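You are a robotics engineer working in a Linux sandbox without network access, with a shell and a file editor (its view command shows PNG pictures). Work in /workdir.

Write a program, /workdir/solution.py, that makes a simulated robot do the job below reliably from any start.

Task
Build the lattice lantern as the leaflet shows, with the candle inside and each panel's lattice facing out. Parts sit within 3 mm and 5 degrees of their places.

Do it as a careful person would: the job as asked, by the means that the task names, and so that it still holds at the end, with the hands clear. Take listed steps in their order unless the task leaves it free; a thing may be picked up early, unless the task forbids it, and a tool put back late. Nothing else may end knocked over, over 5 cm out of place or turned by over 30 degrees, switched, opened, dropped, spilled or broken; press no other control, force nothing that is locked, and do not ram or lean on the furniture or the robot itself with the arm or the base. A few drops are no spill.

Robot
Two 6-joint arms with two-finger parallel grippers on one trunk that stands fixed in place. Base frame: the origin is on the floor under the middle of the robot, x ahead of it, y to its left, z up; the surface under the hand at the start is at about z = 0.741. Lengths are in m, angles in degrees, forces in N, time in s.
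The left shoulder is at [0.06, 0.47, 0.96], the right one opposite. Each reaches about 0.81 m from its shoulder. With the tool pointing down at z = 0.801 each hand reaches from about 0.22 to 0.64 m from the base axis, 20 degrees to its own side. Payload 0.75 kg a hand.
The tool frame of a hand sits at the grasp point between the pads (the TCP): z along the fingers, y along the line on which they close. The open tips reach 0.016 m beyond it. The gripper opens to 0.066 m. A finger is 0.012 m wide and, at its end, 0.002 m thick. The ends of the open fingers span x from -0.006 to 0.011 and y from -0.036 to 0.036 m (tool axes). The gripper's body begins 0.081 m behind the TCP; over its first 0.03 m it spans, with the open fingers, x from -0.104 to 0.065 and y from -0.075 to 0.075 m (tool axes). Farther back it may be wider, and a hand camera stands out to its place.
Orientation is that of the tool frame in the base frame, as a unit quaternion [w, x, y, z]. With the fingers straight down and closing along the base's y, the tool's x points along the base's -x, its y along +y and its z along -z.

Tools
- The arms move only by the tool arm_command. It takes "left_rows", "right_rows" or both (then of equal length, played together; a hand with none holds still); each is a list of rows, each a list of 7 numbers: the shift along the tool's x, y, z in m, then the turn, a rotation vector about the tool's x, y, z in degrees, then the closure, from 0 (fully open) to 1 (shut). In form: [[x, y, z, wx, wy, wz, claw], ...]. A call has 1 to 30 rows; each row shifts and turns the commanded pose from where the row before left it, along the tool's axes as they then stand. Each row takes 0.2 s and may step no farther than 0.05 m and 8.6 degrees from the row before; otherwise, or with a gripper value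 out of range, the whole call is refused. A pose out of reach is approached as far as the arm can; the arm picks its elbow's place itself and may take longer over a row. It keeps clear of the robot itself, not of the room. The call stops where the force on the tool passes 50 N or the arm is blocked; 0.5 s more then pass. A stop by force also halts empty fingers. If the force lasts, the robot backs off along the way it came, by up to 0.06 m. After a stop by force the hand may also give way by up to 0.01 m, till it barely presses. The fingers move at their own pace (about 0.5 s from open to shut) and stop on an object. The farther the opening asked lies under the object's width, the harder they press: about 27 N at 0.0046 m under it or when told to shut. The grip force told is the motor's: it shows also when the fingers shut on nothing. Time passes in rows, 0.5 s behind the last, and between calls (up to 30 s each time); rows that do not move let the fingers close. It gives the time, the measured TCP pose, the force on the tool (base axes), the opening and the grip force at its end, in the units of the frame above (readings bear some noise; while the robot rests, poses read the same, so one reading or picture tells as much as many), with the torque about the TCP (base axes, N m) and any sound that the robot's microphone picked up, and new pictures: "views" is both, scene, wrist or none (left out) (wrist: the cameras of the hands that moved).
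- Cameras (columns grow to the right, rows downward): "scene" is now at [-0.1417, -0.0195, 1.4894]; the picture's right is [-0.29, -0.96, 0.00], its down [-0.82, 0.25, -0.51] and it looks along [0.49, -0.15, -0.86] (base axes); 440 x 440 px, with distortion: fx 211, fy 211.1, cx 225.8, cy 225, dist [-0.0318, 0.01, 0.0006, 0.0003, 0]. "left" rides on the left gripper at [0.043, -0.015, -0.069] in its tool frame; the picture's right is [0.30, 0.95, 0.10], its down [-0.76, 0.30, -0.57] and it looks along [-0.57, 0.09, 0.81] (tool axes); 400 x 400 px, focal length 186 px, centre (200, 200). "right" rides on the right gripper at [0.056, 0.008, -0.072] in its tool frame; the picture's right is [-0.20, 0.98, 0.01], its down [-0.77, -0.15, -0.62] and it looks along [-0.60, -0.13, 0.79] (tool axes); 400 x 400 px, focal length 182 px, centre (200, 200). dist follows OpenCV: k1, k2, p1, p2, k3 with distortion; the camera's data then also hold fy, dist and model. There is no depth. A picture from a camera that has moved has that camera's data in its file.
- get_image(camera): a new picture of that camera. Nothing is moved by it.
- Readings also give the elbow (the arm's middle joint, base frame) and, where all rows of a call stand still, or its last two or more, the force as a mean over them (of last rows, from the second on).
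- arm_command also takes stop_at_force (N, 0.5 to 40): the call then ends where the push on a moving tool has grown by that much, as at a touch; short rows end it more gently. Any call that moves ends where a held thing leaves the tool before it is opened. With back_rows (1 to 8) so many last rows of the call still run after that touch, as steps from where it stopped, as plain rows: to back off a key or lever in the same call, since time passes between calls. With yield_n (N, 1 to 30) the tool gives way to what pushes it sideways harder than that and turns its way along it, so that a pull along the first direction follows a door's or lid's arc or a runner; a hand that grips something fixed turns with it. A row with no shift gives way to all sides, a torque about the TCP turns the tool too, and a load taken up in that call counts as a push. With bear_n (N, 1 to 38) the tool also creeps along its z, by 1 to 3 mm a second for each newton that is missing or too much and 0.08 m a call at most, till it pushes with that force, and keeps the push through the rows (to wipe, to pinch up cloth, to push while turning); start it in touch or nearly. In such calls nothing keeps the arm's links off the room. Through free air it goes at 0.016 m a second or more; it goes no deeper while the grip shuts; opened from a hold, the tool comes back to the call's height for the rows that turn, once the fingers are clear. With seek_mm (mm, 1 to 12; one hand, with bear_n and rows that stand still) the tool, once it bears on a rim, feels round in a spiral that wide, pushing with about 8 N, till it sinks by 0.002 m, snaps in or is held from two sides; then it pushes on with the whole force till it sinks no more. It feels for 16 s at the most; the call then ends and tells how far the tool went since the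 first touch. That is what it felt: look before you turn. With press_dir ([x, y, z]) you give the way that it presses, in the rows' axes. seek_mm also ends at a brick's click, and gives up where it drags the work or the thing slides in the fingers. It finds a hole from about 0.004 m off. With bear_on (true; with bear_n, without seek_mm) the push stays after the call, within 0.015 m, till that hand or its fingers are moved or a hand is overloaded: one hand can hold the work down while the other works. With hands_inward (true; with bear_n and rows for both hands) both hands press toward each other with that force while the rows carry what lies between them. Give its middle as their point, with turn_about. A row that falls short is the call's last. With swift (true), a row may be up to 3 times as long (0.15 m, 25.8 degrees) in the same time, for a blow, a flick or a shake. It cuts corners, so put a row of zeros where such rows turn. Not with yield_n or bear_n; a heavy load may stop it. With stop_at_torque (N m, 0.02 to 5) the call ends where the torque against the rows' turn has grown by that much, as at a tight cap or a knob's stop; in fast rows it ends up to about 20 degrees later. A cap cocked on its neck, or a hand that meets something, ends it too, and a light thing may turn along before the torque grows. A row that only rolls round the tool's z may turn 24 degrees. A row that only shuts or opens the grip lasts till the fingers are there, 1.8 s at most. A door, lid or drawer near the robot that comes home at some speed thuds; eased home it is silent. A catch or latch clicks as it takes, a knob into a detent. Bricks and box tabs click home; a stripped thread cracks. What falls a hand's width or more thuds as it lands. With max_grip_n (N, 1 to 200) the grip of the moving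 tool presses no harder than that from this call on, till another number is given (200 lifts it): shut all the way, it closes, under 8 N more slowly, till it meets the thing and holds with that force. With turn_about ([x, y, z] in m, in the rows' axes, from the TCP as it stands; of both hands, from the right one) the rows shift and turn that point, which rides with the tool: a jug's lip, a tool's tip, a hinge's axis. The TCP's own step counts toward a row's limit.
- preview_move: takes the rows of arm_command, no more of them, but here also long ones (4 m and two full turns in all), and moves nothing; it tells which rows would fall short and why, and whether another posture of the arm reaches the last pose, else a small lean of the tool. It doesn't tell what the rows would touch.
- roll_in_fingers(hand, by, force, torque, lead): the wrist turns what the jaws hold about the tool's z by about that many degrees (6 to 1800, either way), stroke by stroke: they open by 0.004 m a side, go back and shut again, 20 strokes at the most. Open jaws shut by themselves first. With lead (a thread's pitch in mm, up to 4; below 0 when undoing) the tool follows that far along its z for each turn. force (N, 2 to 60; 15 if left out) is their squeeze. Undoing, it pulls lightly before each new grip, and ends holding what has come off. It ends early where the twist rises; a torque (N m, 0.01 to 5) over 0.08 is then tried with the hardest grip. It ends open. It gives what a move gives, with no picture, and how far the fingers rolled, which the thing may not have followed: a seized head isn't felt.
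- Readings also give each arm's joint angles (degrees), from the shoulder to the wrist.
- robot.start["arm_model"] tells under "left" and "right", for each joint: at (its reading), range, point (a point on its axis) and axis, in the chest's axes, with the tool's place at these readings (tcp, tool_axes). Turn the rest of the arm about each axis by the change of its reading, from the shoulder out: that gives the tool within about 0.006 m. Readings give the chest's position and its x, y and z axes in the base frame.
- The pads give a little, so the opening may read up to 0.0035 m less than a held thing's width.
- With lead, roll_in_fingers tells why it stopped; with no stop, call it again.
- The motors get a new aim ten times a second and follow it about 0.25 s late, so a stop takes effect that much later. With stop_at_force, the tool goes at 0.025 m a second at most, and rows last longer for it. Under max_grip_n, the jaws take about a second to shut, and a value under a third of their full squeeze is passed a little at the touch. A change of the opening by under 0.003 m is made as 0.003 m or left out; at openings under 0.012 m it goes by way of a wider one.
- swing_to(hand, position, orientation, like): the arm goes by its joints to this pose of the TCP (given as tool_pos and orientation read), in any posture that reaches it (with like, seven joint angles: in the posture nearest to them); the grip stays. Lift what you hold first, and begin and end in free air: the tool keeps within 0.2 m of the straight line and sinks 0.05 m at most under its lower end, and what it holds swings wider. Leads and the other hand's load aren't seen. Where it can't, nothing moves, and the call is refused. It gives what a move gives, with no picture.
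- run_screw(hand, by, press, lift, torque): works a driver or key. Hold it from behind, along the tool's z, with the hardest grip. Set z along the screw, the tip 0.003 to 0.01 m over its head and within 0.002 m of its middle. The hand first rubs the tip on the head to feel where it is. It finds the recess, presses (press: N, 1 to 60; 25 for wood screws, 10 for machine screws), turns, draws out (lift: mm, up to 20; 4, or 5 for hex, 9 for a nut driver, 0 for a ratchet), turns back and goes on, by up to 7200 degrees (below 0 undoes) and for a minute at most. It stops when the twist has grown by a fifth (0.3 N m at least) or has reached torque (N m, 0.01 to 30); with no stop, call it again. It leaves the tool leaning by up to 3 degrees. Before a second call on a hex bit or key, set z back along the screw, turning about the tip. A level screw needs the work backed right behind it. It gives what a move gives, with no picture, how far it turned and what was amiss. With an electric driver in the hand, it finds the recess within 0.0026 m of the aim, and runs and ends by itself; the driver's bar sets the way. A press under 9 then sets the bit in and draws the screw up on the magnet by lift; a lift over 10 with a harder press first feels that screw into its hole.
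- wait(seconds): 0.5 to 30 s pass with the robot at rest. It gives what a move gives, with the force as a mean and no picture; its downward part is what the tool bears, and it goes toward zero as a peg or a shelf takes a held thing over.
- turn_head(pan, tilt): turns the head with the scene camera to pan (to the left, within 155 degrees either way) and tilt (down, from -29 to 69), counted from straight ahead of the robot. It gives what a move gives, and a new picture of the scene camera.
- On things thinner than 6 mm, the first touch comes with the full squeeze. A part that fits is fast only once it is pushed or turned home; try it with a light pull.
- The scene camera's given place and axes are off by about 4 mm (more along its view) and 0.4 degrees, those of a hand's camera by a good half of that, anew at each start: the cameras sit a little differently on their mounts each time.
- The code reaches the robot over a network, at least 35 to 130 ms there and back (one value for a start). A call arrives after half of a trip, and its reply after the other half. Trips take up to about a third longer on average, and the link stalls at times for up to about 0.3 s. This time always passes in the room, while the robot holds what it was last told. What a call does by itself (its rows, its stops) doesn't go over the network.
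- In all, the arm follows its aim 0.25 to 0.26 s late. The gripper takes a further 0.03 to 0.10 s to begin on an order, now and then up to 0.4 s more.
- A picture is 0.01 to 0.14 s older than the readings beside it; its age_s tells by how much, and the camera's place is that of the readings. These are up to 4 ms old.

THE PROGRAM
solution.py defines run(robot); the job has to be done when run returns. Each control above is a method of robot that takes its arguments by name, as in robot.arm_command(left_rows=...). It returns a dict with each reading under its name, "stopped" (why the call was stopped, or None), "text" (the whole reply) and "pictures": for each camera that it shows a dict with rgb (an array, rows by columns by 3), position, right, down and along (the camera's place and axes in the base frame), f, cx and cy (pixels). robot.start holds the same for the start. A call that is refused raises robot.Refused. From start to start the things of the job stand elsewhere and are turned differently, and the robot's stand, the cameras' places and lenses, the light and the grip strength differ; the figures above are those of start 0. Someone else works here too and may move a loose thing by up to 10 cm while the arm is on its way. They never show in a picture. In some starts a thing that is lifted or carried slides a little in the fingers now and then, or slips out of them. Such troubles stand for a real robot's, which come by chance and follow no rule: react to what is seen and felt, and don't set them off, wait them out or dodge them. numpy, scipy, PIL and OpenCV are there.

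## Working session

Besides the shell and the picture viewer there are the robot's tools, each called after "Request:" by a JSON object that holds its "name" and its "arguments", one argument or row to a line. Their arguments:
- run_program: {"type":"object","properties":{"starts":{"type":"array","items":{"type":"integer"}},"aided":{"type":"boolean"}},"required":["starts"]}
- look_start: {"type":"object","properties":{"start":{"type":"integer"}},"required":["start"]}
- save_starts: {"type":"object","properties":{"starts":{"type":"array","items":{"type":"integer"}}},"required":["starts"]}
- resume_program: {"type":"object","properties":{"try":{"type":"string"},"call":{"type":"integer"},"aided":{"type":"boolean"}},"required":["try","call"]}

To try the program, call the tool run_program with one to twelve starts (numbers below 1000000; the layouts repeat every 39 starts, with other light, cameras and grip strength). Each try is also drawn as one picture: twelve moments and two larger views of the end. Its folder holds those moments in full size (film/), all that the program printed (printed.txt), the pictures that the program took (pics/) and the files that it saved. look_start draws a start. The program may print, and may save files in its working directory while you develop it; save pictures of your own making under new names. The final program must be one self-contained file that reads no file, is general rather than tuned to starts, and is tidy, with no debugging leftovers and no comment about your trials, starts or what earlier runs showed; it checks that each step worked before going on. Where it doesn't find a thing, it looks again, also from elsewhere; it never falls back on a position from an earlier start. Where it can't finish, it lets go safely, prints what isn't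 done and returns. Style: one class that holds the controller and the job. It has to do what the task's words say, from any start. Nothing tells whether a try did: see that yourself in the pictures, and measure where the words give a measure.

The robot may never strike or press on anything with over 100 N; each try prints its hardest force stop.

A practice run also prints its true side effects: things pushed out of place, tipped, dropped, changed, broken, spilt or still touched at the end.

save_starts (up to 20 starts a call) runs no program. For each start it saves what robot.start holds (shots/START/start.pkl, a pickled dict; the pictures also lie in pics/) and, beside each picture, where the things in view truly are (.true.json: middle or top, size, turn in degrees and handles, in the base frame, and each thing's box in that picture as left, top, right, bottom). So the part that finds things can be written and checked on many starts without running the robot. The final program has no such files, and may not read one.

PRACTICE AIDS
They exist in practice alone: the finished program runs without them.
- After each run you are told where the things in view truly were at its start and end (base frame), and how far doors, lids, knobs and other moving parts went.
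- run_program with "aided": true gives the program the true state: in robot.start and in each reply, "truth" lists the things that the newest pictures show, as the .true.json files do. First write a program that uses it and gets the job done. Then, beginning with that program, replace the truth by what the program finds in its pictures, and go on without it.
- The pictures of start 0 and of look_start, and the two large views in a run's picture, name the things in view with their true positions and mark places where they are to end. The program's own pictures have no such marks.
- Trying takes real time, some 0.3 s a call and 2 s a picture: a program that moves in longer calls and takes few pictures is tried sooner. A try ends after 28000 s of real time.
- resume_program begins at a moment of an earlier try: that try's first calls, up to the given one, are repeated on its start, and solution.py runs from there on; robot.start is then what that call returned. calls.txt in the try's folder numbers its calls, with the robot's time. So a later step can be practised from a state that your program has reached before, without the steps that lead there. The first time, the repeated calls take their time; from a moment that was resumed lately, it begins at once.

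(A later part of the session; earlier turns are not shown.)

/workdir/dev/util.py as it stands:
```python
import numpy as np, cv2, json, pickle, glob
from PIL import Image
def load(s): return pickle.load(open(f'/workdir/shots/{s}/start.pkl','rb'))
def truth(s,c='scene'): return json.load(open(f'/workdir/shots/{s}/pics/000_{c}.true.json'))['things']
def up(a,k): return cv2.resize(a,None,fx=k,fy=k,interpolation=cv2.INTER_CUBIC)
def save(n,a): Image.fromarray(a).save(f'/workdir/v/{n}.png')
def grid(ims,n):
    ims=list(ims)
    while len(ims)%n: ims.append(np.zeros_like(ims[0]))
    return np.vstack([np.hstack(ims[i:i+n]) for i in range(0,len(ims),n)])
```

View /workdir/v/a.png

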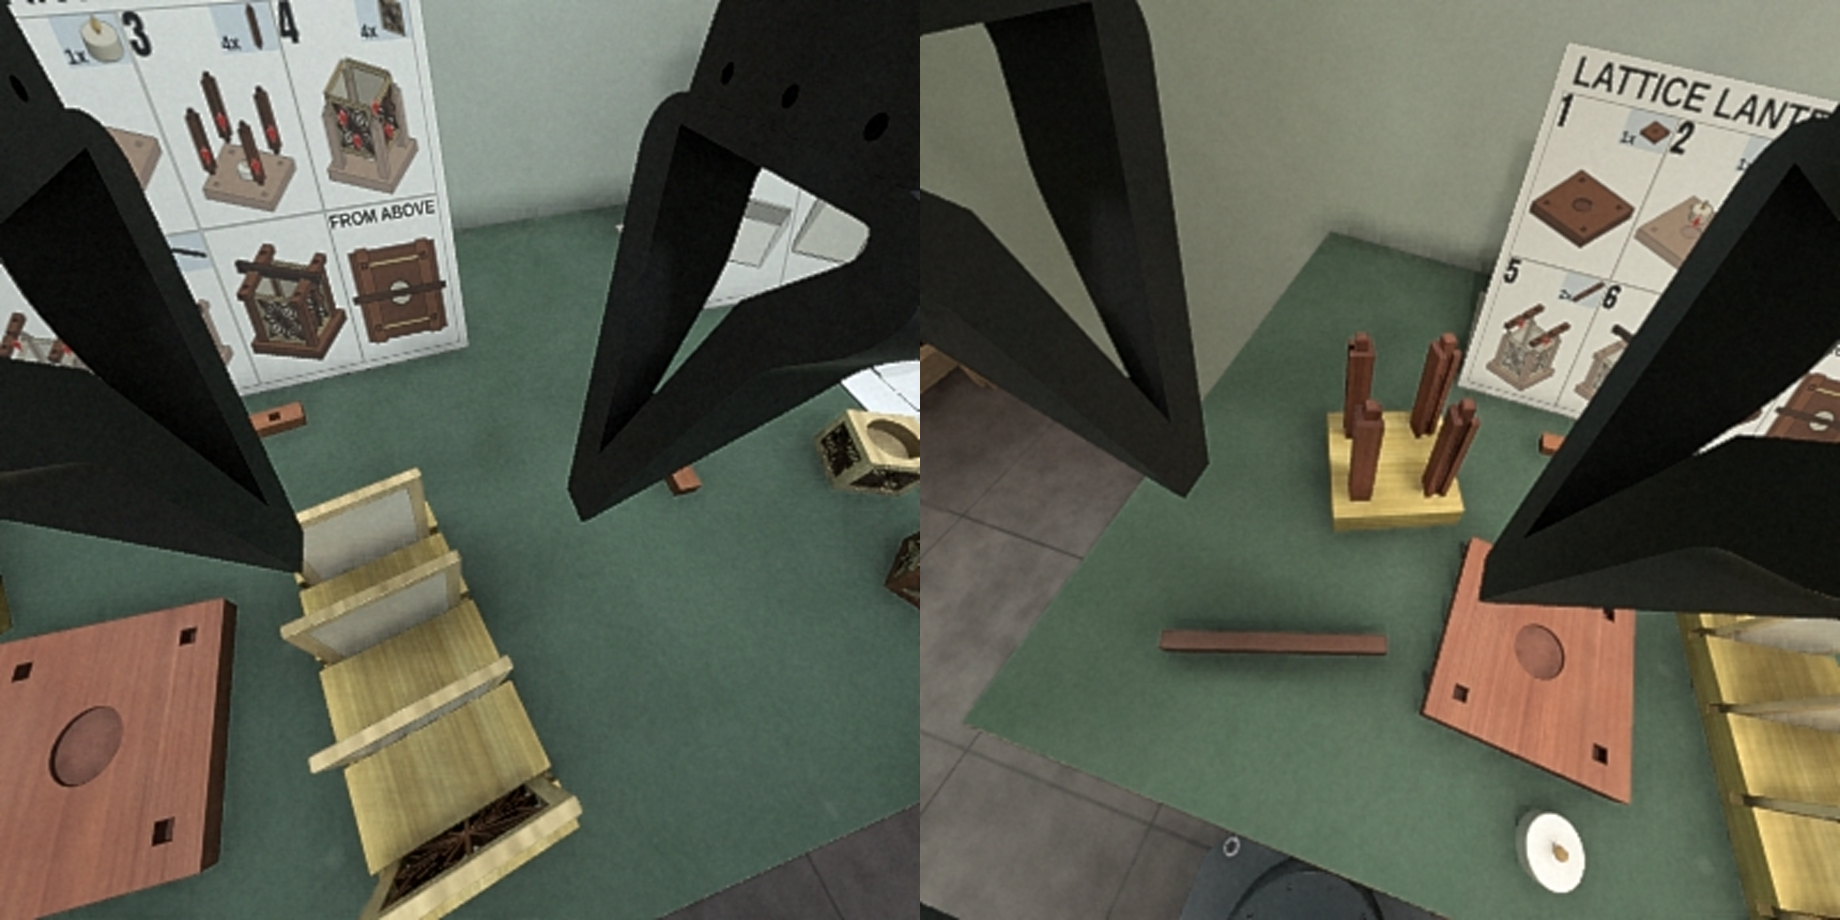

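View /workdir/v/b.png

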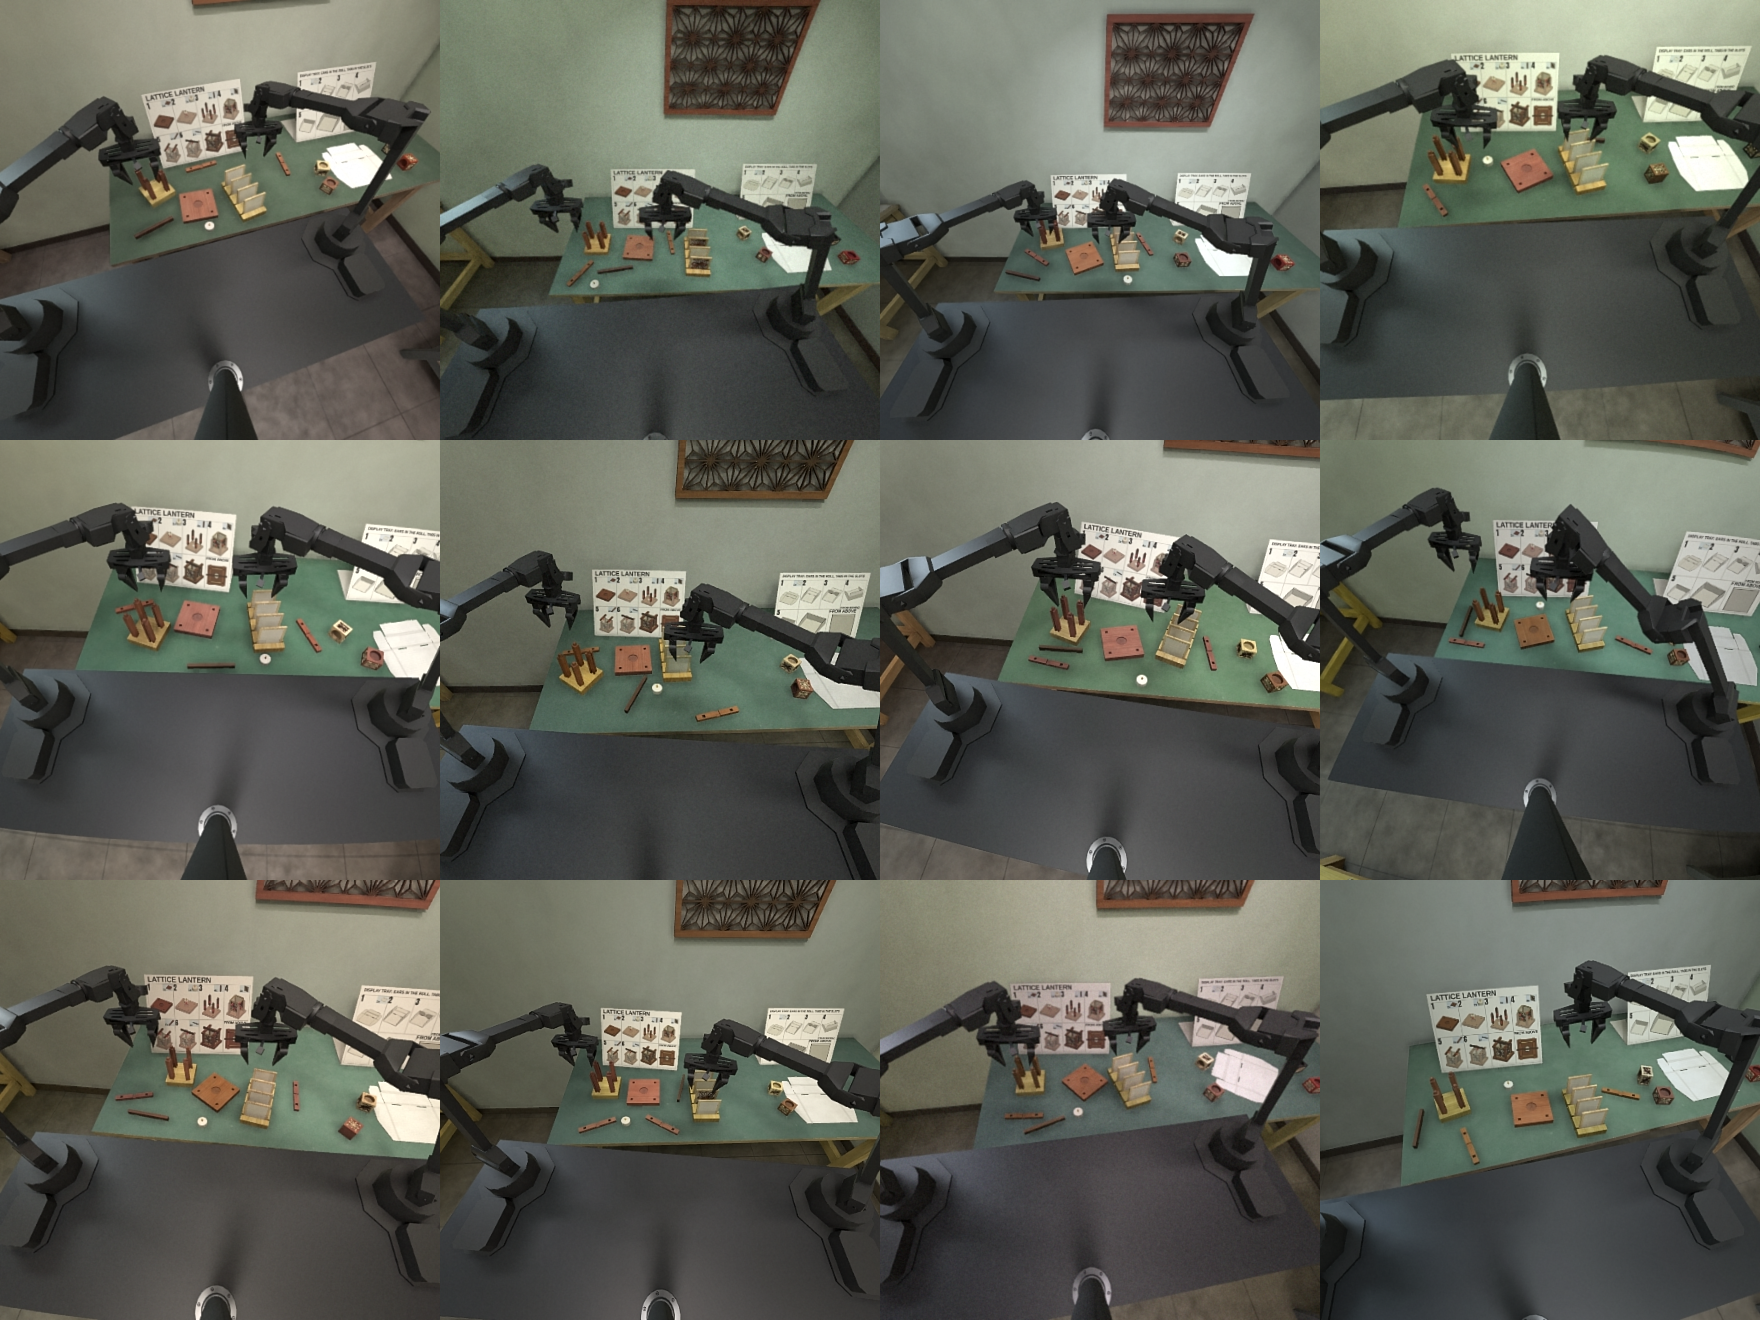

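```bash
cd /workdir; cat > solution.py <<'E'
import numpy as np, pickle, os, time
from scipy.spatial.transform import Rotation as Rot
def q2R(q): return Rot.from_quat([q[1],q[2],q[3],q[0]]).as_matrix()
DOWN=np.diag([-1.,1,-1])
def Rz(a): return Rot.from_euler('z',a,degrees=True).as_matrix()
def Ry(a): return Rot.from_euler('y',a,degrees=True).as_matrix()
class X:
    def __init__(s,r):
        s.r=r; s.last=r.start; s.log=[('start',None,r.start)]
        s.cmd={h:s.pose(h) for h in('left','right')}
        s.cam={}
        for h in s.cmd:
            p,R=s.pose(h); c=r.start['pictures'][h]
            s.cam[h]=(R.T@(c['position']-p),R.T@np.array([c['right'],c['down'],c['along']]).T)
    def pose(s,h): return np.array(s.last[h+'_tool_pos']),q2R(s.last[h+'_orientation'])
    def go(s,h,p,R,g=0,views='none',**k):
        p0,R0=s.cmd[h]; p=np.array(p)
        rv=Rot.from_matrix(R0.T@R).as_rotvec()
        n=int(max(1,np.ceil(np.linalg.norm(p-p0)/.03),np.ceil(np.degrees(np.linalg.norm(rv))/8)))
        rows=[];Rc=R0
        for i in range(n):
            rows.append([*(Rc.T@(p-p0)/n),*np.degrees(rv/n),g]); Rc=Rc@Rot.from_rotvec(rv/n).as_matrix()
        rows=[[float(x) for x in r] for r in rows]
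        s.last=s.r.arm_command(**{h+'_rows':rows},views=views,**k)
        s.cmd[h]=(p,R); s.log.append((h,(p,R),s.last))
        pm,Rm=s.pose(h)
        print(h,p.round(3),'err',((pm-p)*1000).round(1),Rot.from_matrix(Rm@R.T).as_rotvec(degrees=True).round(2),s.last['stopped'],s.last[h+'_force'],s.last['clock'])
    def view(s,h,target,d,yaw,pitch=0,g=0):
        R=Rz(yaw)@Ry(-pitch)@DOWN
        cp,cR=s.cam[h]
        ax=R@cR@np.array([0,-.45,1]); ax/=np.linalg.norm(ax)
        s.go(h,np.array(target)-ax*d-R@cp,R,g,views='wrist')
def run(robot):
    print(os.getcwd(),[m for m in dir(robot) if not m.startswith('_')])
    x=X(robot)
    x.view('right',[.76,-.16,.88],.30,0,60)
    print(x.last['text']); print(x.last.keys()); print(x.last['truth'])
    x.view('right',[.76,-.27,.83],.18,0,55)
    x.view('right',[.76,-.06,.83],.18,0,55)
    x.view('right',[.78,-.27,.94],.18,0,55)
    x.view('right',[.638,-.128,.755],.2,0,0)
    x.view('right',[.638,-.128,.755],.115,0,0)
    x.view('right',[.638,-.128,.755],.25,0,0)
    x.view('right',[.39,-.258,.86],.16,0,0)
    x.view('right',[.309,-.271,.86],.115,0,0)
    x.view('right',[.309,-.271,.86],.115,90,0)
    x.view('right',[.309,-.271,.83],.16,140,30)
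    x.view('right',[.309,-.35,.83],.25,0,0)
    x.view('left',[.49,.115,.889],.115,0,0)
    x.view('left',[.49,.115,.889],.11,-60,0)
    x.view('left',[.49,.115,.889],.11,-150,0)
    x.view('left',[.49,.115,.889],.11,-60,30)
    x.view('left',[.49,.115,.85],.14,-60,60)
    x.view('left',[.49,.115,.889],.25,-60,0)
    x.view('left',[.407,-.061,.763],.28,0,0)
    x.view('left',[.407,-.061,.763],.13,0,0)
    x.view('left',[.291,-.082,.778],.12,0,0)
    x.view('left',[.351,.134,.763],.14,0,0)
    x.view('left',[.351,.134,.763],.14,0,30)
    x.view('left',[.351,.134,.763],.3,0,0)
    pickle.dump(x.log,open('log.pkl','wb'))
E
```

```text
(no output)
```

Request:
{"name": "run_program", "arguments": {
  "starts": [0],
  "aided": true
}}

```text
start 0: the program ran to its end; ended at 44 s after 24 calls; force stops 3, the hardest at 65 N; side effects: none; picture: runs/004_start0/film.png
truly, at the start (base frame, m): lantern base middle [0.407, -0.061, 0.752], turned -4.0 degrees; grooved post middle [0.49, 0.115, 0.823], turned -67.0 degrees; grooved post middle [0.554, 0.143, 0.823], turned 24.0 degrees; grooved post middle [0.518, 0.052, 0.823], turned -157.0 degrees; grooved post middle [0.581, 0.079, 0.823], turned -144.0 degrees; lattice panel middle [0.309, -0.271, 0.805], turned 99.0 degrees; lattice panel middle [0.364, -0.263, 0.805], turned 99.0 degrees; lattice panel middle [0.418, -0.254, 0.805], turned 99.0 degrees; lattice panel middle [0.473, -0.246, 0.805], turned 99.0 degrees; battery candle middle [0.291, -0.082, 0.76], turned 70.0 degrees; top rail middle [0.541, -0.523, 0.748], turned -4.0 degrees; top rail middle [0.638, -0.128, 0.748], turned -85.0 degrees; dark handle bar middle [0.351, 0.134, 0.752], turned 107.0 degrees; panel holder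 middle [0.391, -0.258, 0.755], turned -81.0 degrees; post holder middle [0.536, 0.097, 0.755], turned -67.0 degrees; leaflet middle [0.789, -0.165, 0.88], turned -89.0 degrees
truly, at the end (base frame, m): lantern base middle [0.407, -0.061, 0.752], turned -4.0 degrees; grooved post middle [0.49, 0.115, 0.823], turned -67.0 degrees; grooved post middle [0.554, 0.143, 0.823], turned 24.0 degrees; grooved post middle [0.518, 0.052, 0.823], turned -157.0 degrees; grooved post middle [0.581, 0.079, 0.823], turned -144.0 degrees; lattice panel middle [0.241, -0.326, 0.805], turned 91.0 degrees; lattice panel middle [0.296, -0.326, 0.805], turned 91.0 degrees; lattice panel middle [0.351, -0.325, 0.805], turned 91.0 degrees; lattice panel middle [0.409, -0.349, 0.805], turned 91.0 degrees; battery candle middle [0.291, -0.082, 0.76], turned 70.0 degrees; top rail middle [0.541, -0.523, 0.748], turned -4.0 degrees; top rail middle [0.638, -0.128, 0.748], turned -85.0 degrees; dark handle bar middle [0.351, 0.134, 0.752], turned 107.0 degrees; panel holder middle [0.324, -0.326, 0.755], turned -89.0 degrees; leaflet middle [0.791, -0.166, 0.88], turned -89.0 degrees; post holder middle [0.536, 0.097, 0.755], turned -67.0 degrees
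.09] stopped in row 4 (right hand): the force on the tool passed its limit at 59 N (the readings are from after the stop); the commanded pose is now the measured one [-8.2, -5.9, 0.4] 7.3
right [ 0.645 -0.124  0.877] err [ 28.1   5.8 -65.2] [ -4.35 -43.7    2.23] None [-14.1, -11.9, 2.6] 8.1
right [ 0.665 -0.129  0.795] err [ 8.2 11.4 17.4] [ -4.35 -43.71   2.  ] None [-11.0, -8.0, 3.2] 8.8
right [ 0.633 -0.121  0.925] err [-74.3  14.5 -63.5] [ -5.04 -42.57   2.7 ] None [9.0, 9.4, -2.9] 10.4
right [ 0.407 -0.256  0.943] err [  32.    58.7 -120. ] [ -4.27 -50.54  12.46] stopped in row 9 (right hand): the force on the tool passed its limit at 65 N (the readings are from after the stop); the commanded pose is now the measured one [-5.4, -4.1, 1.7] 12.8
right [ 0.336 -0.272  0.9  ] err [119.   82.6 -79.2] [ -2.4  -58.29  17.43] stopped in row 3 (right hand): the force on the tool passed its limit at 55 N (the readings are from after the stop); the commanded pose is now the measured one [-1.4, -0.2, 5.4] 14.1
right [ 0.31  -0.244  0.9  ] err [ 125.7   71.4 -103.9] [ -1.7  -57.47  15.43] None [-3.0, -5.9, 4.5] 17.1
right [ 0.329 -0.29   0.91 ] err [ 107.6   81.8 -107.2] [ -2.14 -58.18   9.49] None [-0.7, 2.7, -1.5] 19.2
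right [ 0.304 -0.343  1.   ] err [ 133.7  134.7 -194.2] [-36.36 -33.46 149.93] None [1.4, 2.2, -3.1] 20.0
left [0.508 0.134 0.932] err [-1.9 -2.9  3.9] [-0.34 -0.11  0.11] None [-12.1, 8.9, -3.2] 22.0
left [0.516 0.108 0.927] err [1.  0.7 2.8] [-0.73 -0.11  0.67] None [-7.7, 5.3, -0.7] 24.2
left [0.483 0.089 0.927] err [  0.2  -0.  -17.7] [0.92 1.43 0.49] None [14.1, -14.0, 0.8] 27.5
left [0.505 0.126 0.932] err [ -1.4  -1.4 -13.6] [ 0.51  1.28 -0.51] None [9.3, -7.2, -1.1] 30.5
left [0.481 0.17  0.895] err [-0.8 -3.7 -2.7] [ 0.43  0.26 -0.76] None [4.7, -3.4, -1.1] 31.9
left [0.506 0.136 1.064] err [ -2.    5.  -10.8] [-6.37 -3.47 -0.27] None [-8.5, 6.5, -3.8] 34.1
left [ 0.39  -0.035  0.967] err [34.  49.5 22.9] [ -5.3   -4.03 -17.85] None [-3.2, 3.7, -0.3] 35.8
left [ 0.422 -0.042  0.821] err [22.8 34.4 73.9] [ -5.18  -3.91 -17.6 ] None [-2.9, 3.1, 1.5] 37.4
left [ 0.308 -0.063  0.826] err [26.4 73.3 46.6] [ -3.68  -2.99 -17.73] None [7.2, -10.3, -1.5] 38.9
left [0.364 0.154 0.83 ] err [84.  43.2 39.3] [ -4.72  -2.65 -17.61] None [8.1, -5.8, -1.3] 41.0
left [0.329 0.154 0.828] err [89.3 55.7 40.2] [ -5.    -2.89 -16.47] None [5.3, -2.8, -2.3] 42.4
left [0.33  0.16  0.987] err [77.4 70.2 48.3] [ -5.76  -4.72 -17.73] None [-5.5, 4.9, -3.6] 44.2
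```

```bash
cd /workdir/runs/004_start0; ls . pics film; head -c 7000 printed.txt; cat calls.txt | head -30
```

```text
.:
calls.txt
film
film.png
log.pkl
pics
printed.txt
solution.py

film:
00_0s.png
01_6s.png
02_6s.png
03_13s.png
04_19s.png
05_19s.png
06_28s.png
07_28s.png
08_34s.png
09_41s.png
10_41s.png
11_44s.png

pics:
000_left.json
000_left.png
000_right.json
000_right.png
000_scene.json
000_scene.png
001_right.json
001_right.png
002_right.json
002_right.png
003_right.json
003_right.png
005_right.json
005_right.png
006_right.json
006_right.png
007_right.json
007_right.png
008_right.json
008_right.png
009_right.json
009_right.png
011_right.json
011_right.png
012_right.json
012_right.png
013_right.json
013_right.png
015_right.json
015_right.png
016_left.json
016_left.png
017_left.json
017_left.png
018_left.json
018_left.png
020_left.json
020_left.png
021_left.json
021_left.png
022_left.json
022_left.png
024_left.json
024_left.png
025_left.json
025_left.png
026_left.json
026_left.png
027_left.json
027_left.png
029_left.json
029_left.png
030_left.json
030_left.png
/workdir/runs/004_start0 ['Refused', 'start']
right [ 0.562 -0.149  0.975] err [-3.1 -5.5  1.1] [-0.23  0.41 -0.53] None [-7.0, -5.5, -0.5] 2.2
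clock: 2.2
left_tool_pos: [0.3428, 0.0891, 1.0369]
left_orientation: [-0.004, 0.0, 1.0, 0.005]
left_force: [0.7, -1.0, 0.8]
left_wrist_torque: [0.1, 0.01, 0.01]
left_width: 0.0659
left_grasp_force: 0.1
left_joint angles: [53.4, 24.5, 0.0, 60.1, 0.1, 96.2, 53.3]
left_elbow: [0.166, 0.327, 1.2079]
right_tool_pos: [0.5591, -0.1549, 0.9764]
right_orientation: [0.497, 0.003, 0.868, -0.004]
right_force: [-7.0, -5.5, -0.5]
right_wrist_torque: [-0.05, 0.06, -0.19]
right_width: 0.0659
right_grasp_force: 0.1
right_joint angles: [44.1, 25.7, 0.0, 89.4, -71.7, 39.8, 93.2]
right_elbow: [0.192, -0.3419, 1.205]
right joints allow a turn about the tool's z of: [80.0, -270.0]
chest position: [-0.0, -0.0003, 0.9599]
chest axes: [[1.0, 0.0, 0.0], [0.0, 1.0, 0.0], [0.0, 0.0, 1.0]]
head pan, tilt: [-16.6, 59.2]
dict_keys(['stopped', 'text', 'clock', 'left_tool_pos', 'left_orientation', 'left_force', 'left_wrist_torque', 'left_width', 'left_grasp_force', 'left_joint angles', 'left_elbow', 'right_tool_pos', 'right_orientation', 'right_force', 'right_wrist_torque', 'right_width', 'right_grasp_force', 'right_joint angles', 'right_elbow', "right joints allow a turn about the tool's z of", 'chest position', 'chest axes', 'head pan, tilt', 'truth', 'pictures'])
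[{'name': 'lantern base', 'centre': [0.407, -0.061, 0.752], 'size': [0.146, 0.146, 0.022], 'yaw': -4.0, 'tilt': 0, 'foot_top_z': [0.741, 0.763]}, {'name': 'grooved post', 'centre': [0.49, 0.115, 0.823], 'size': [0.02, 0.02, 0.133], 'yaw': -67.0, 'tilt': 0, 'foot_top_z': [0.757, 0.889]}, {'name': 'grooved post', 'centre': [0.554, 0.143, 0.823], 'size': [0.02, 0.02, 0.133], 'yaw': 24.0, 'tilt': 0, 'foot_top_z': [0.757, 0.889]}, {'name': 'grooved post', 'centre': [0.518, 0.052, 0.823], 'size': [0.02, 0.02, 0.133], 'yaw': -157.0, 'tilt': 0, 'foot_top_z': [0.757, 0.889]}, {'name': 'grooved post', 'centre': [0.581, 0.079, 0.823], 'size': [0.02, 0.02, 0.133], 'yaw': -144.0, 'tilt': 0, 'foot_top_z': [0.757, 0.889]}, {'name': 'lattice panel', 'centre': [0.309, -0.271, 0.805], 'size': [0.092, 0.006, 0.108], 'yaw': 99.0, 'tilt': 0, 'foot_top_z': [0.751, 0.859]}, {'name': 'lattice panel', 'centre': [0.364, -0.263, 0.805], 'size': [0.092, 0.006, 0.108], 'yaw': 99.0, 'tilt': 0, 'foot_top_z': [0.751, 0.859]}, {'name': 'lattice panel', 'centre': [0.418, -0.254, 0.805], 'size': [0.092, 0.006, 0.108], 'yaw': 99.0, 'tilt': 0, 'foot_top_z': [0.751, 0.859]}, {'name': 'lattice panel', 'centre': [0.473, -0.246, 0.805], 'size': [0.092, 0.006, 0.108], 'yaw': 99.0, 'tilt': 0, 'foot_top_z': [0.751, 0.859]}, {'name': 'battery candle', 'centre': [0.291, -0.082, 0.76], 'size': [0.038, 0.038, 0.038], 'yaw': 70.0, 'tilt': 0, 'foot_top_z': [0.741, 0.778]}, {'name': 'top rail', 'centre': [0.541, -0.523, 0.748], 'size': [0.154, 0.02, 0.014], 'yaw': -4.0, 'tilt': 0, 'foot_top_z': [0.741, 0.755]}, {'name': 'top rail', 'centre': [0.638, -0.128, 0.748], 'size': [0.154, 0.02, 0.014], 'yaw': -85.0, 'tilt': 0, 'foot_top_z': [0.741, 0.755]}, {'name': 'dark handle bar', 'centre': [0.351, 0.134, 0.752], 'size': [0.166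, 0.012, 0.022], 'yaw': 107.0, 'tilt': 0, 'foot_top_z': [0.741, 0.763]}, {'name': 'leaflet', 'centre': [0.789, -0.165, 0.88], 'size': [0.441, 0.202, 0.279], 'yaw': -89.0, 'tilt': 0, 'foot_top_z': [0.741, 1.02]}, {'name': 'panel holder', 'centre': [0.391, -0.258, 0.755], 'size': [0.109, 0.218, 0.028], 'yaw': -81.0, 'tilt': 0, 'foot_top_z': [0.741, 0.768]}, {'name': 'post holder', 'centre': [0.536, 0.097, 0.755], 'size': [0.119, 0.119, 0.028], 'yaw': -67.0, 'tilt': 0, 'foot_top_z': [0.741, 0.768]}]
right [ 0.683 -0.267  0.899] err [-3.1  2.2  0.9] [-0.25  0.33 -0.26] None [-10.0, -4.9, 1.8] 4.1
right [ 0.683 -0.057  0.899] err [  0.9 -24.9  17.4] [ 0.31 -0.54 -0.35] None [-9.5, -8.2, 5.6] 6.1
right [ 0.703 -0.267  1.009] err [ -25.5  133.  -198. ] [-5.39  7.41 -0.09] stopped in row 4 (right hand): the force on the tool passed its limit at 59 N (the readings are from after the stop); the commanded pose is now the measured one [-8.2, -5.9, 0.4] 7.3
right [ 0.645 -0.124  0.877] err [ 28.1   5.8 -65.2] [ -4.35 -43.7    2.23] None [-14.1, -11.9, 2.6] 8.1
right [ 0.665 -0.129  0.795] err [ 8.2 11.4 17.4] [ -4.35 -43.71   2.  ] None [-11.0, -8.0, 3.2] 8.8
right [ 0.633 -0.121  0.925] err [-74.3  14.5 -63.5] [ -5.04 -42.57   2.7 ] None [9.0, 9.4, -2.9] 10.4
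right [ 0.407 -0.256  0.943] err [  32.    58.7 -120. ] [ -4.27 -50.54  12.46] stopped in row 9 (right hand): the force on the tool passed its limit at 65 N (the readings are from after the stop); the commanded pose is now the measured one [-5.4, -4.1, 1.7] 12.8
right [ 0.336 -0.272  0.9  ] err [119.   82.6 -79.2] [ -2.4  -58.29  17.43] stopped in row 3 (right hand): the force on the tool passed its limit at 55 N (the readings are from after the stop); the commanded pose is now the measured one [-1.4, -0.2, 5.4] 14.1
right [ 0.31  -0.244  0.9  ] err [ 125.7   71.4 -103.9] [ -1.7  -57.47  15.43] None [-3.0, -5.9, 4.5] 17.1
right [ 0.329 -0.29   0.91 ] err [ 107.6   81.8 -107.2] [ -2.14 -58.18   9.49] None [-0.7, 2.7, -1.5] 19.2
right [ 0.304 -0.343  1.   ] err [ 133.7  134.7 -194.2] [-36.36 -33.46 149.93] None [1.4, 2.2, -3.1] 20.0
left [0.508 0.134 0.932] err [-1.9 -2.9  3.9] [-0.34 -0.11  0.11] None [-12.1, 8.9, -3.2] 22.0
left [0.516 0.108 0.927] err [1.  0.7 2.8] [-0.73 -0.11  0.67] None [-7.7, 5.3, -0.7] 24.2
left [0.483 0.089 0.927] err [  0.2  -0.  -17.7] [0.92 1.43 0.49] None [14.1, -14.0, 0.8] 27.5
left [0.505 0.126 0.932] err [ -1.4  -1.4 -13.6] [ 0.51  1.28 -0.51] None [9.3, -7.2, -1.1] 30.5
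left [0.481 0.17  0.895] err [-0.8 -3.7 -2.7] [ 0.43  0.26 -0.76] None [4.7, -3.4, -1.1] 31.9
left [0.506 0.136 1.064] err [ -2.    5.  -10.8] [-6.37 -3.47 -0.27] None [-8.5, 6.5, -3.8] 34.1
left [ 0.39  -0.035  0.967] err [34.  49.5 22.9] [ -5.3   -4.03 -17.85] None [-3.2, 3.7, -0.3] 35.8
left [ 0.422 -0.042  0.821] err [22.8 34.4 73.9] [ -5.18  -3.91 -17.6 ] None [-2.9, 3.1, 1.5] 37.4
left [ 0.308 -0.063  0.826] err [26.4 73.3 46.6] [ -3.68  -2.99 -17.73] None [7.2, -10.3, -1.5] 38.9
left [0.364 0.154 0.83 ] err [84.  43.2 39.3] [ -4.72  -2.65 -17.61] None [8.1, -5.8, -1.3] 41.0
left [0.329 0.154 0.828] err [89.3 55.7 40.2] [ -5.    -2.89 -16.47] None [5.3, -2.8, -2.3] 42.4
left [0.33  0.16  0.987] err [77.4 70.2 48.3] [ -5.76  -4.72 -17.73] None [-5.5, 4.9, -3.6] 44.2
1 2.2 s arm_command
2 4.1 s arm_command
3 6.1 s arm_command
4 7.3 s arm_command
5 8.1 s arm_command
6 8.8 s arm_command
7 10.4 s arm_command
8 12.8 s arm_command
9 14.1 s arm_command
10 17.1 s arm_command
11 19.2 s arm_command
12 20.0 s arm_command
13 22.0 s arm_command
14 24.2 s arm_command
15 27.5 s arm_command
16 30.5 s arm_command
17 31.9 s arm_command
18 34.1 s arm_command
19 35.8 s arm_command
20 37.4 s arm_command
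21 38.9 s arm_command
22 41.0 s arm_command
23 42.4 s arm_command
24 44.2 s arm_command
```

View /workdir/runs/004_start0/film.png

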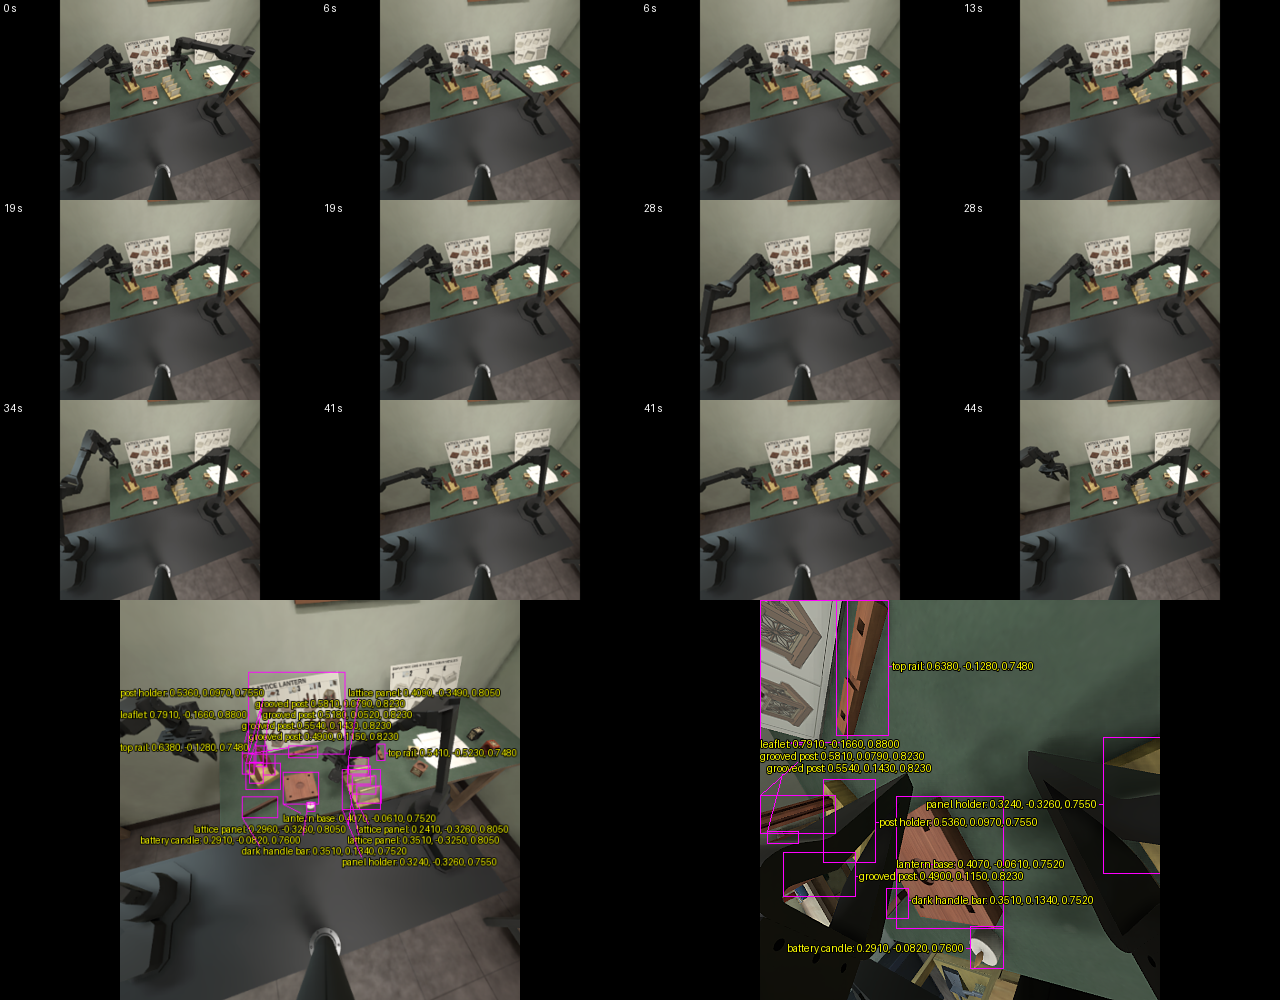

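```bash
cd /workdir/dev; python3 -c "
from util import *
L=pickle.load(open('../runs/004_start0/log.pkl','rb'))
for i,(h,c,r) in enumerate(L[1:],1):
    print(i,[l for l in r['text'].split('\n') if not l.startswith(('left_','right_','chest','head','clock'))], r[h+'_joint angles'])
save('a',grid([up(L[i][2]['pictures'][L[i][0]]['rgb'][::-1,::-1],2.2) for i in (1,2,3,13)],2))
save('b',grid([up(L[i][2]['pictures'][L[i][0]]['rgb'][::-1,::-1],2.2) for i in (14,15,16,17)],2))
"
```

```text
1 ["right joints allow a turn about the tool's z of: [80.0, -270.0]"] [44.1, 25.7, 0.0, 89.4, -71.7, 39.8, 93.2]
2 ["right joints allow a turn about the tool's z of: [100.0, -250.0]"] [24.3, 39.2, 0.0, 78.6, -64.0, 22.3, 76.7]
3 ['right hand out of reach, approached as far as the arm can: row 7 (row 7: joint 2 at its end (1 is at the shoulder); short by 0.026 m and 0.0 degrees)', "right joints allow a turn about the tool's z of: [120.0, -230.0]"] [40.2, 69.0, 0.0, 17.7, -41.6, 53.4, 53.8]
4 ["right joints allow a turn about the tool's z of: [110.0, -230.0]", 'stops so far: 1, the hardest at 59 N', 'stopped in row 4 (right hand): the force on the tool passed its limit at 59 N (the readings are from after the stop); the commanded pose is now the measured one'] [36.5, 65.3, 0.0, 41.5, -45.3, 43.3, 59.4]
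5 ['right hand out of reach, approached as far as the arm can: row 1 (row 1: joint 2 at its end (1 is at the shoulder); short by 0.01 m and 3.0 degrees)', "right joints allow a turn about the tool's z of: [120.0, -220.0]", 'stops so far: 1, the hardest at 59 N'] [37.4, 70.0, 0.0, 29.8, -36.6, 50.9, 51.1]
6 ['right hand out of reach, approached as far as the arm can: row 1 (row 1: joint 2 at its end (1 is at the shoulder); short by 0.027 m and 0.0 degrees)', "right joints allow a turn about the tool's z of: [120.0, -220.0]", 'stops so far: 1, the hardest at 59 N'] [37.4, 70.1, 0.0, 29.5, -36.4, 51.1, 51.1]
7 ["right joints allow a turn about the tool's z of: [100.0, -240.0]", 'stops so far: 1, the hardest at 59 N'] [46.0, 44.1, 0.0, 70.7, -47.5, 46.2, 71.4]
8 ["right joints allow a turn about the tool's z of: [50.0, -300.0]", 'stops so far: 2, the hardest at 65 N', 'stopped in row 9 (right hand): the force on the tool passed its limit at 65 N (the readings are from after the stop); the commanded pose is now the measured one'] [50.0, 26.4, 0.0, 120.9, -99.0, 35.6, 124.9]
9 ["right joints allow a turn about the tool's z of: [30.0, -310.0]", 'stops so far: 3, the hardest at 65 N', 'stopped in row 3 (right hand): the force on the tool passed its limit at 55 N (the readings are from after the stop); the commanded pose is now the measured one'] [48.8, 30.1, 0.0, 121.6, -118.6, 39.9, 138.6]
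10 ["right joints allow a turn about the tool's z of: [120.0, -220.0]", 'stops so far: 3, the hardest at 65 N'] [53.1, 34.3, 0.0, 120.1, -115.6, 42.5, 52.3]
11 ["right hand out of reach, approached as far as the arm can: row 8 (row 8: the arm can't take that pose from this posture; short by 0.005 m and 6.0 degrees)", "right joints allow a turn about the tool's z of: [220.0, -150.0]", 'stops so far: 3, the hardest at 65 N'] [36.1, 23.1, 0.0, 122.2, -103.9, 3.1, -19.6]
12 ["right hand out of reach, approached as far as the arm can: row 1 (row 1: the arm can't take that pose from this posture; short by 0.005 m and 6.0 degrees)", "right joints allow a turn about the tool's z of: [210.0, -170.0]", 'stops so far: 3, the hardest at 65 N'] [36.0, 22.7, 0.0, 122.2, -101.2, 3.1, -20.5]
13 ["left joints allow a turn about the tool's z of: [210.0, -130.0]", 'stops so far: 3, the hardest at 65 N'] [37.1, 47.0, 0.0, 40.3, 0.3, 92.5, 37.2]
14 ["left joints allow a turn about the tool's z of: [150.0, -190.0]", 'stops so far: 3, the hardest at 65 N'] [38.2, 59.6, 0.0, 17.1, 0.4, 102.8, -21.1]
15 ["left joints allow a turn about the tool's z of: [60.0, -280.0]", 'stops so far: 3, the hardest at 65 N'] [41.9, 52.8, 0.0, 34.3, 0.2, 94.6, -107.6]
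16 ["left joints allow a turn about the tool's z of: [130.0, -210.0]", 'stops so far: 3, the hardest at 65 N'] [33.1, 28.2, 0.0, 82.0, 19.1, 45.7, -37.7]
17 ["left joints allow a turn about the tool's z of: [40.0, -310.0]", 'stops so far: 3, the hardest at 65 N'] [24.6, 22.1, 0.0, 115.7, 108.8, 32.5, -132.3]
18 ['left hand out of reach, approached as far as the arm can: row 8 (row 8: the arm is stretched; short by 0.018 m and 6.0 degrees)', "left joints allow a turn about the tool's z of: [150.0, -190.0]", 'stops so far: 3, the hardest at 65 N'] [35.4, 46.4, 0.0, 18.5, 3.4, 108.7, -23.6]
19 ['left hand out of reach, approached as far as the arm can: row 6 (row 6: the arm is stretched; short by 0.01 m and 3.0 degrees)', "left joints allow a turn about the tool's z of: [210.0, -140.0]", 'stops so far: 3, the hardest at 65 N'] [51.0, 55.1, 0.0, 14.4, 1.3, 104.1, 33.5]
20 ['left hand out of reach, approached as far as the arm can: row 5 (row 5: the arm is stretched; short by 0.025 m and 0.0 degrees)', "left joints allow a turn about the tool's z of: [200.0, -140.0]", 'stops so far: 3, the hardest at 65 N'] [50.7, 64.7, 0.0, 14.0, 1.3, 95.0, 33.1]
21 ["left joints allow a turn about the tool's z of: [210.0, -130.0]", 'stops so far: 3, the hardest at 65 N'] [59.1, 38.1, 0.0, 69.0, 0.1, 68.2, 41.3]
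22 ["left joints allow a turn about the tool's z of: [190.0, -160.0]", 'stops so far: 3, the hardest at 65 N'] [33.8, 27.1, 0.0, 88.9, 3.7, 59.8, 14.4]
23 ["left joints allow a turn about the tool's z of: [230.0, -120.0]", 'stops so far: 3, the hardest at 65 N'] [40.2, 11.6, 0.0, 122.2, -34.9, 16.3, 56.1]
24 ["left joints allow a turn about the tool's z of: [190.0, -160.0]", 'stops so far: 3, the hardest at 65 N'] [33.0, 7.7, 0.0, 85.4, 3.3, 80.3, 14.9]
```

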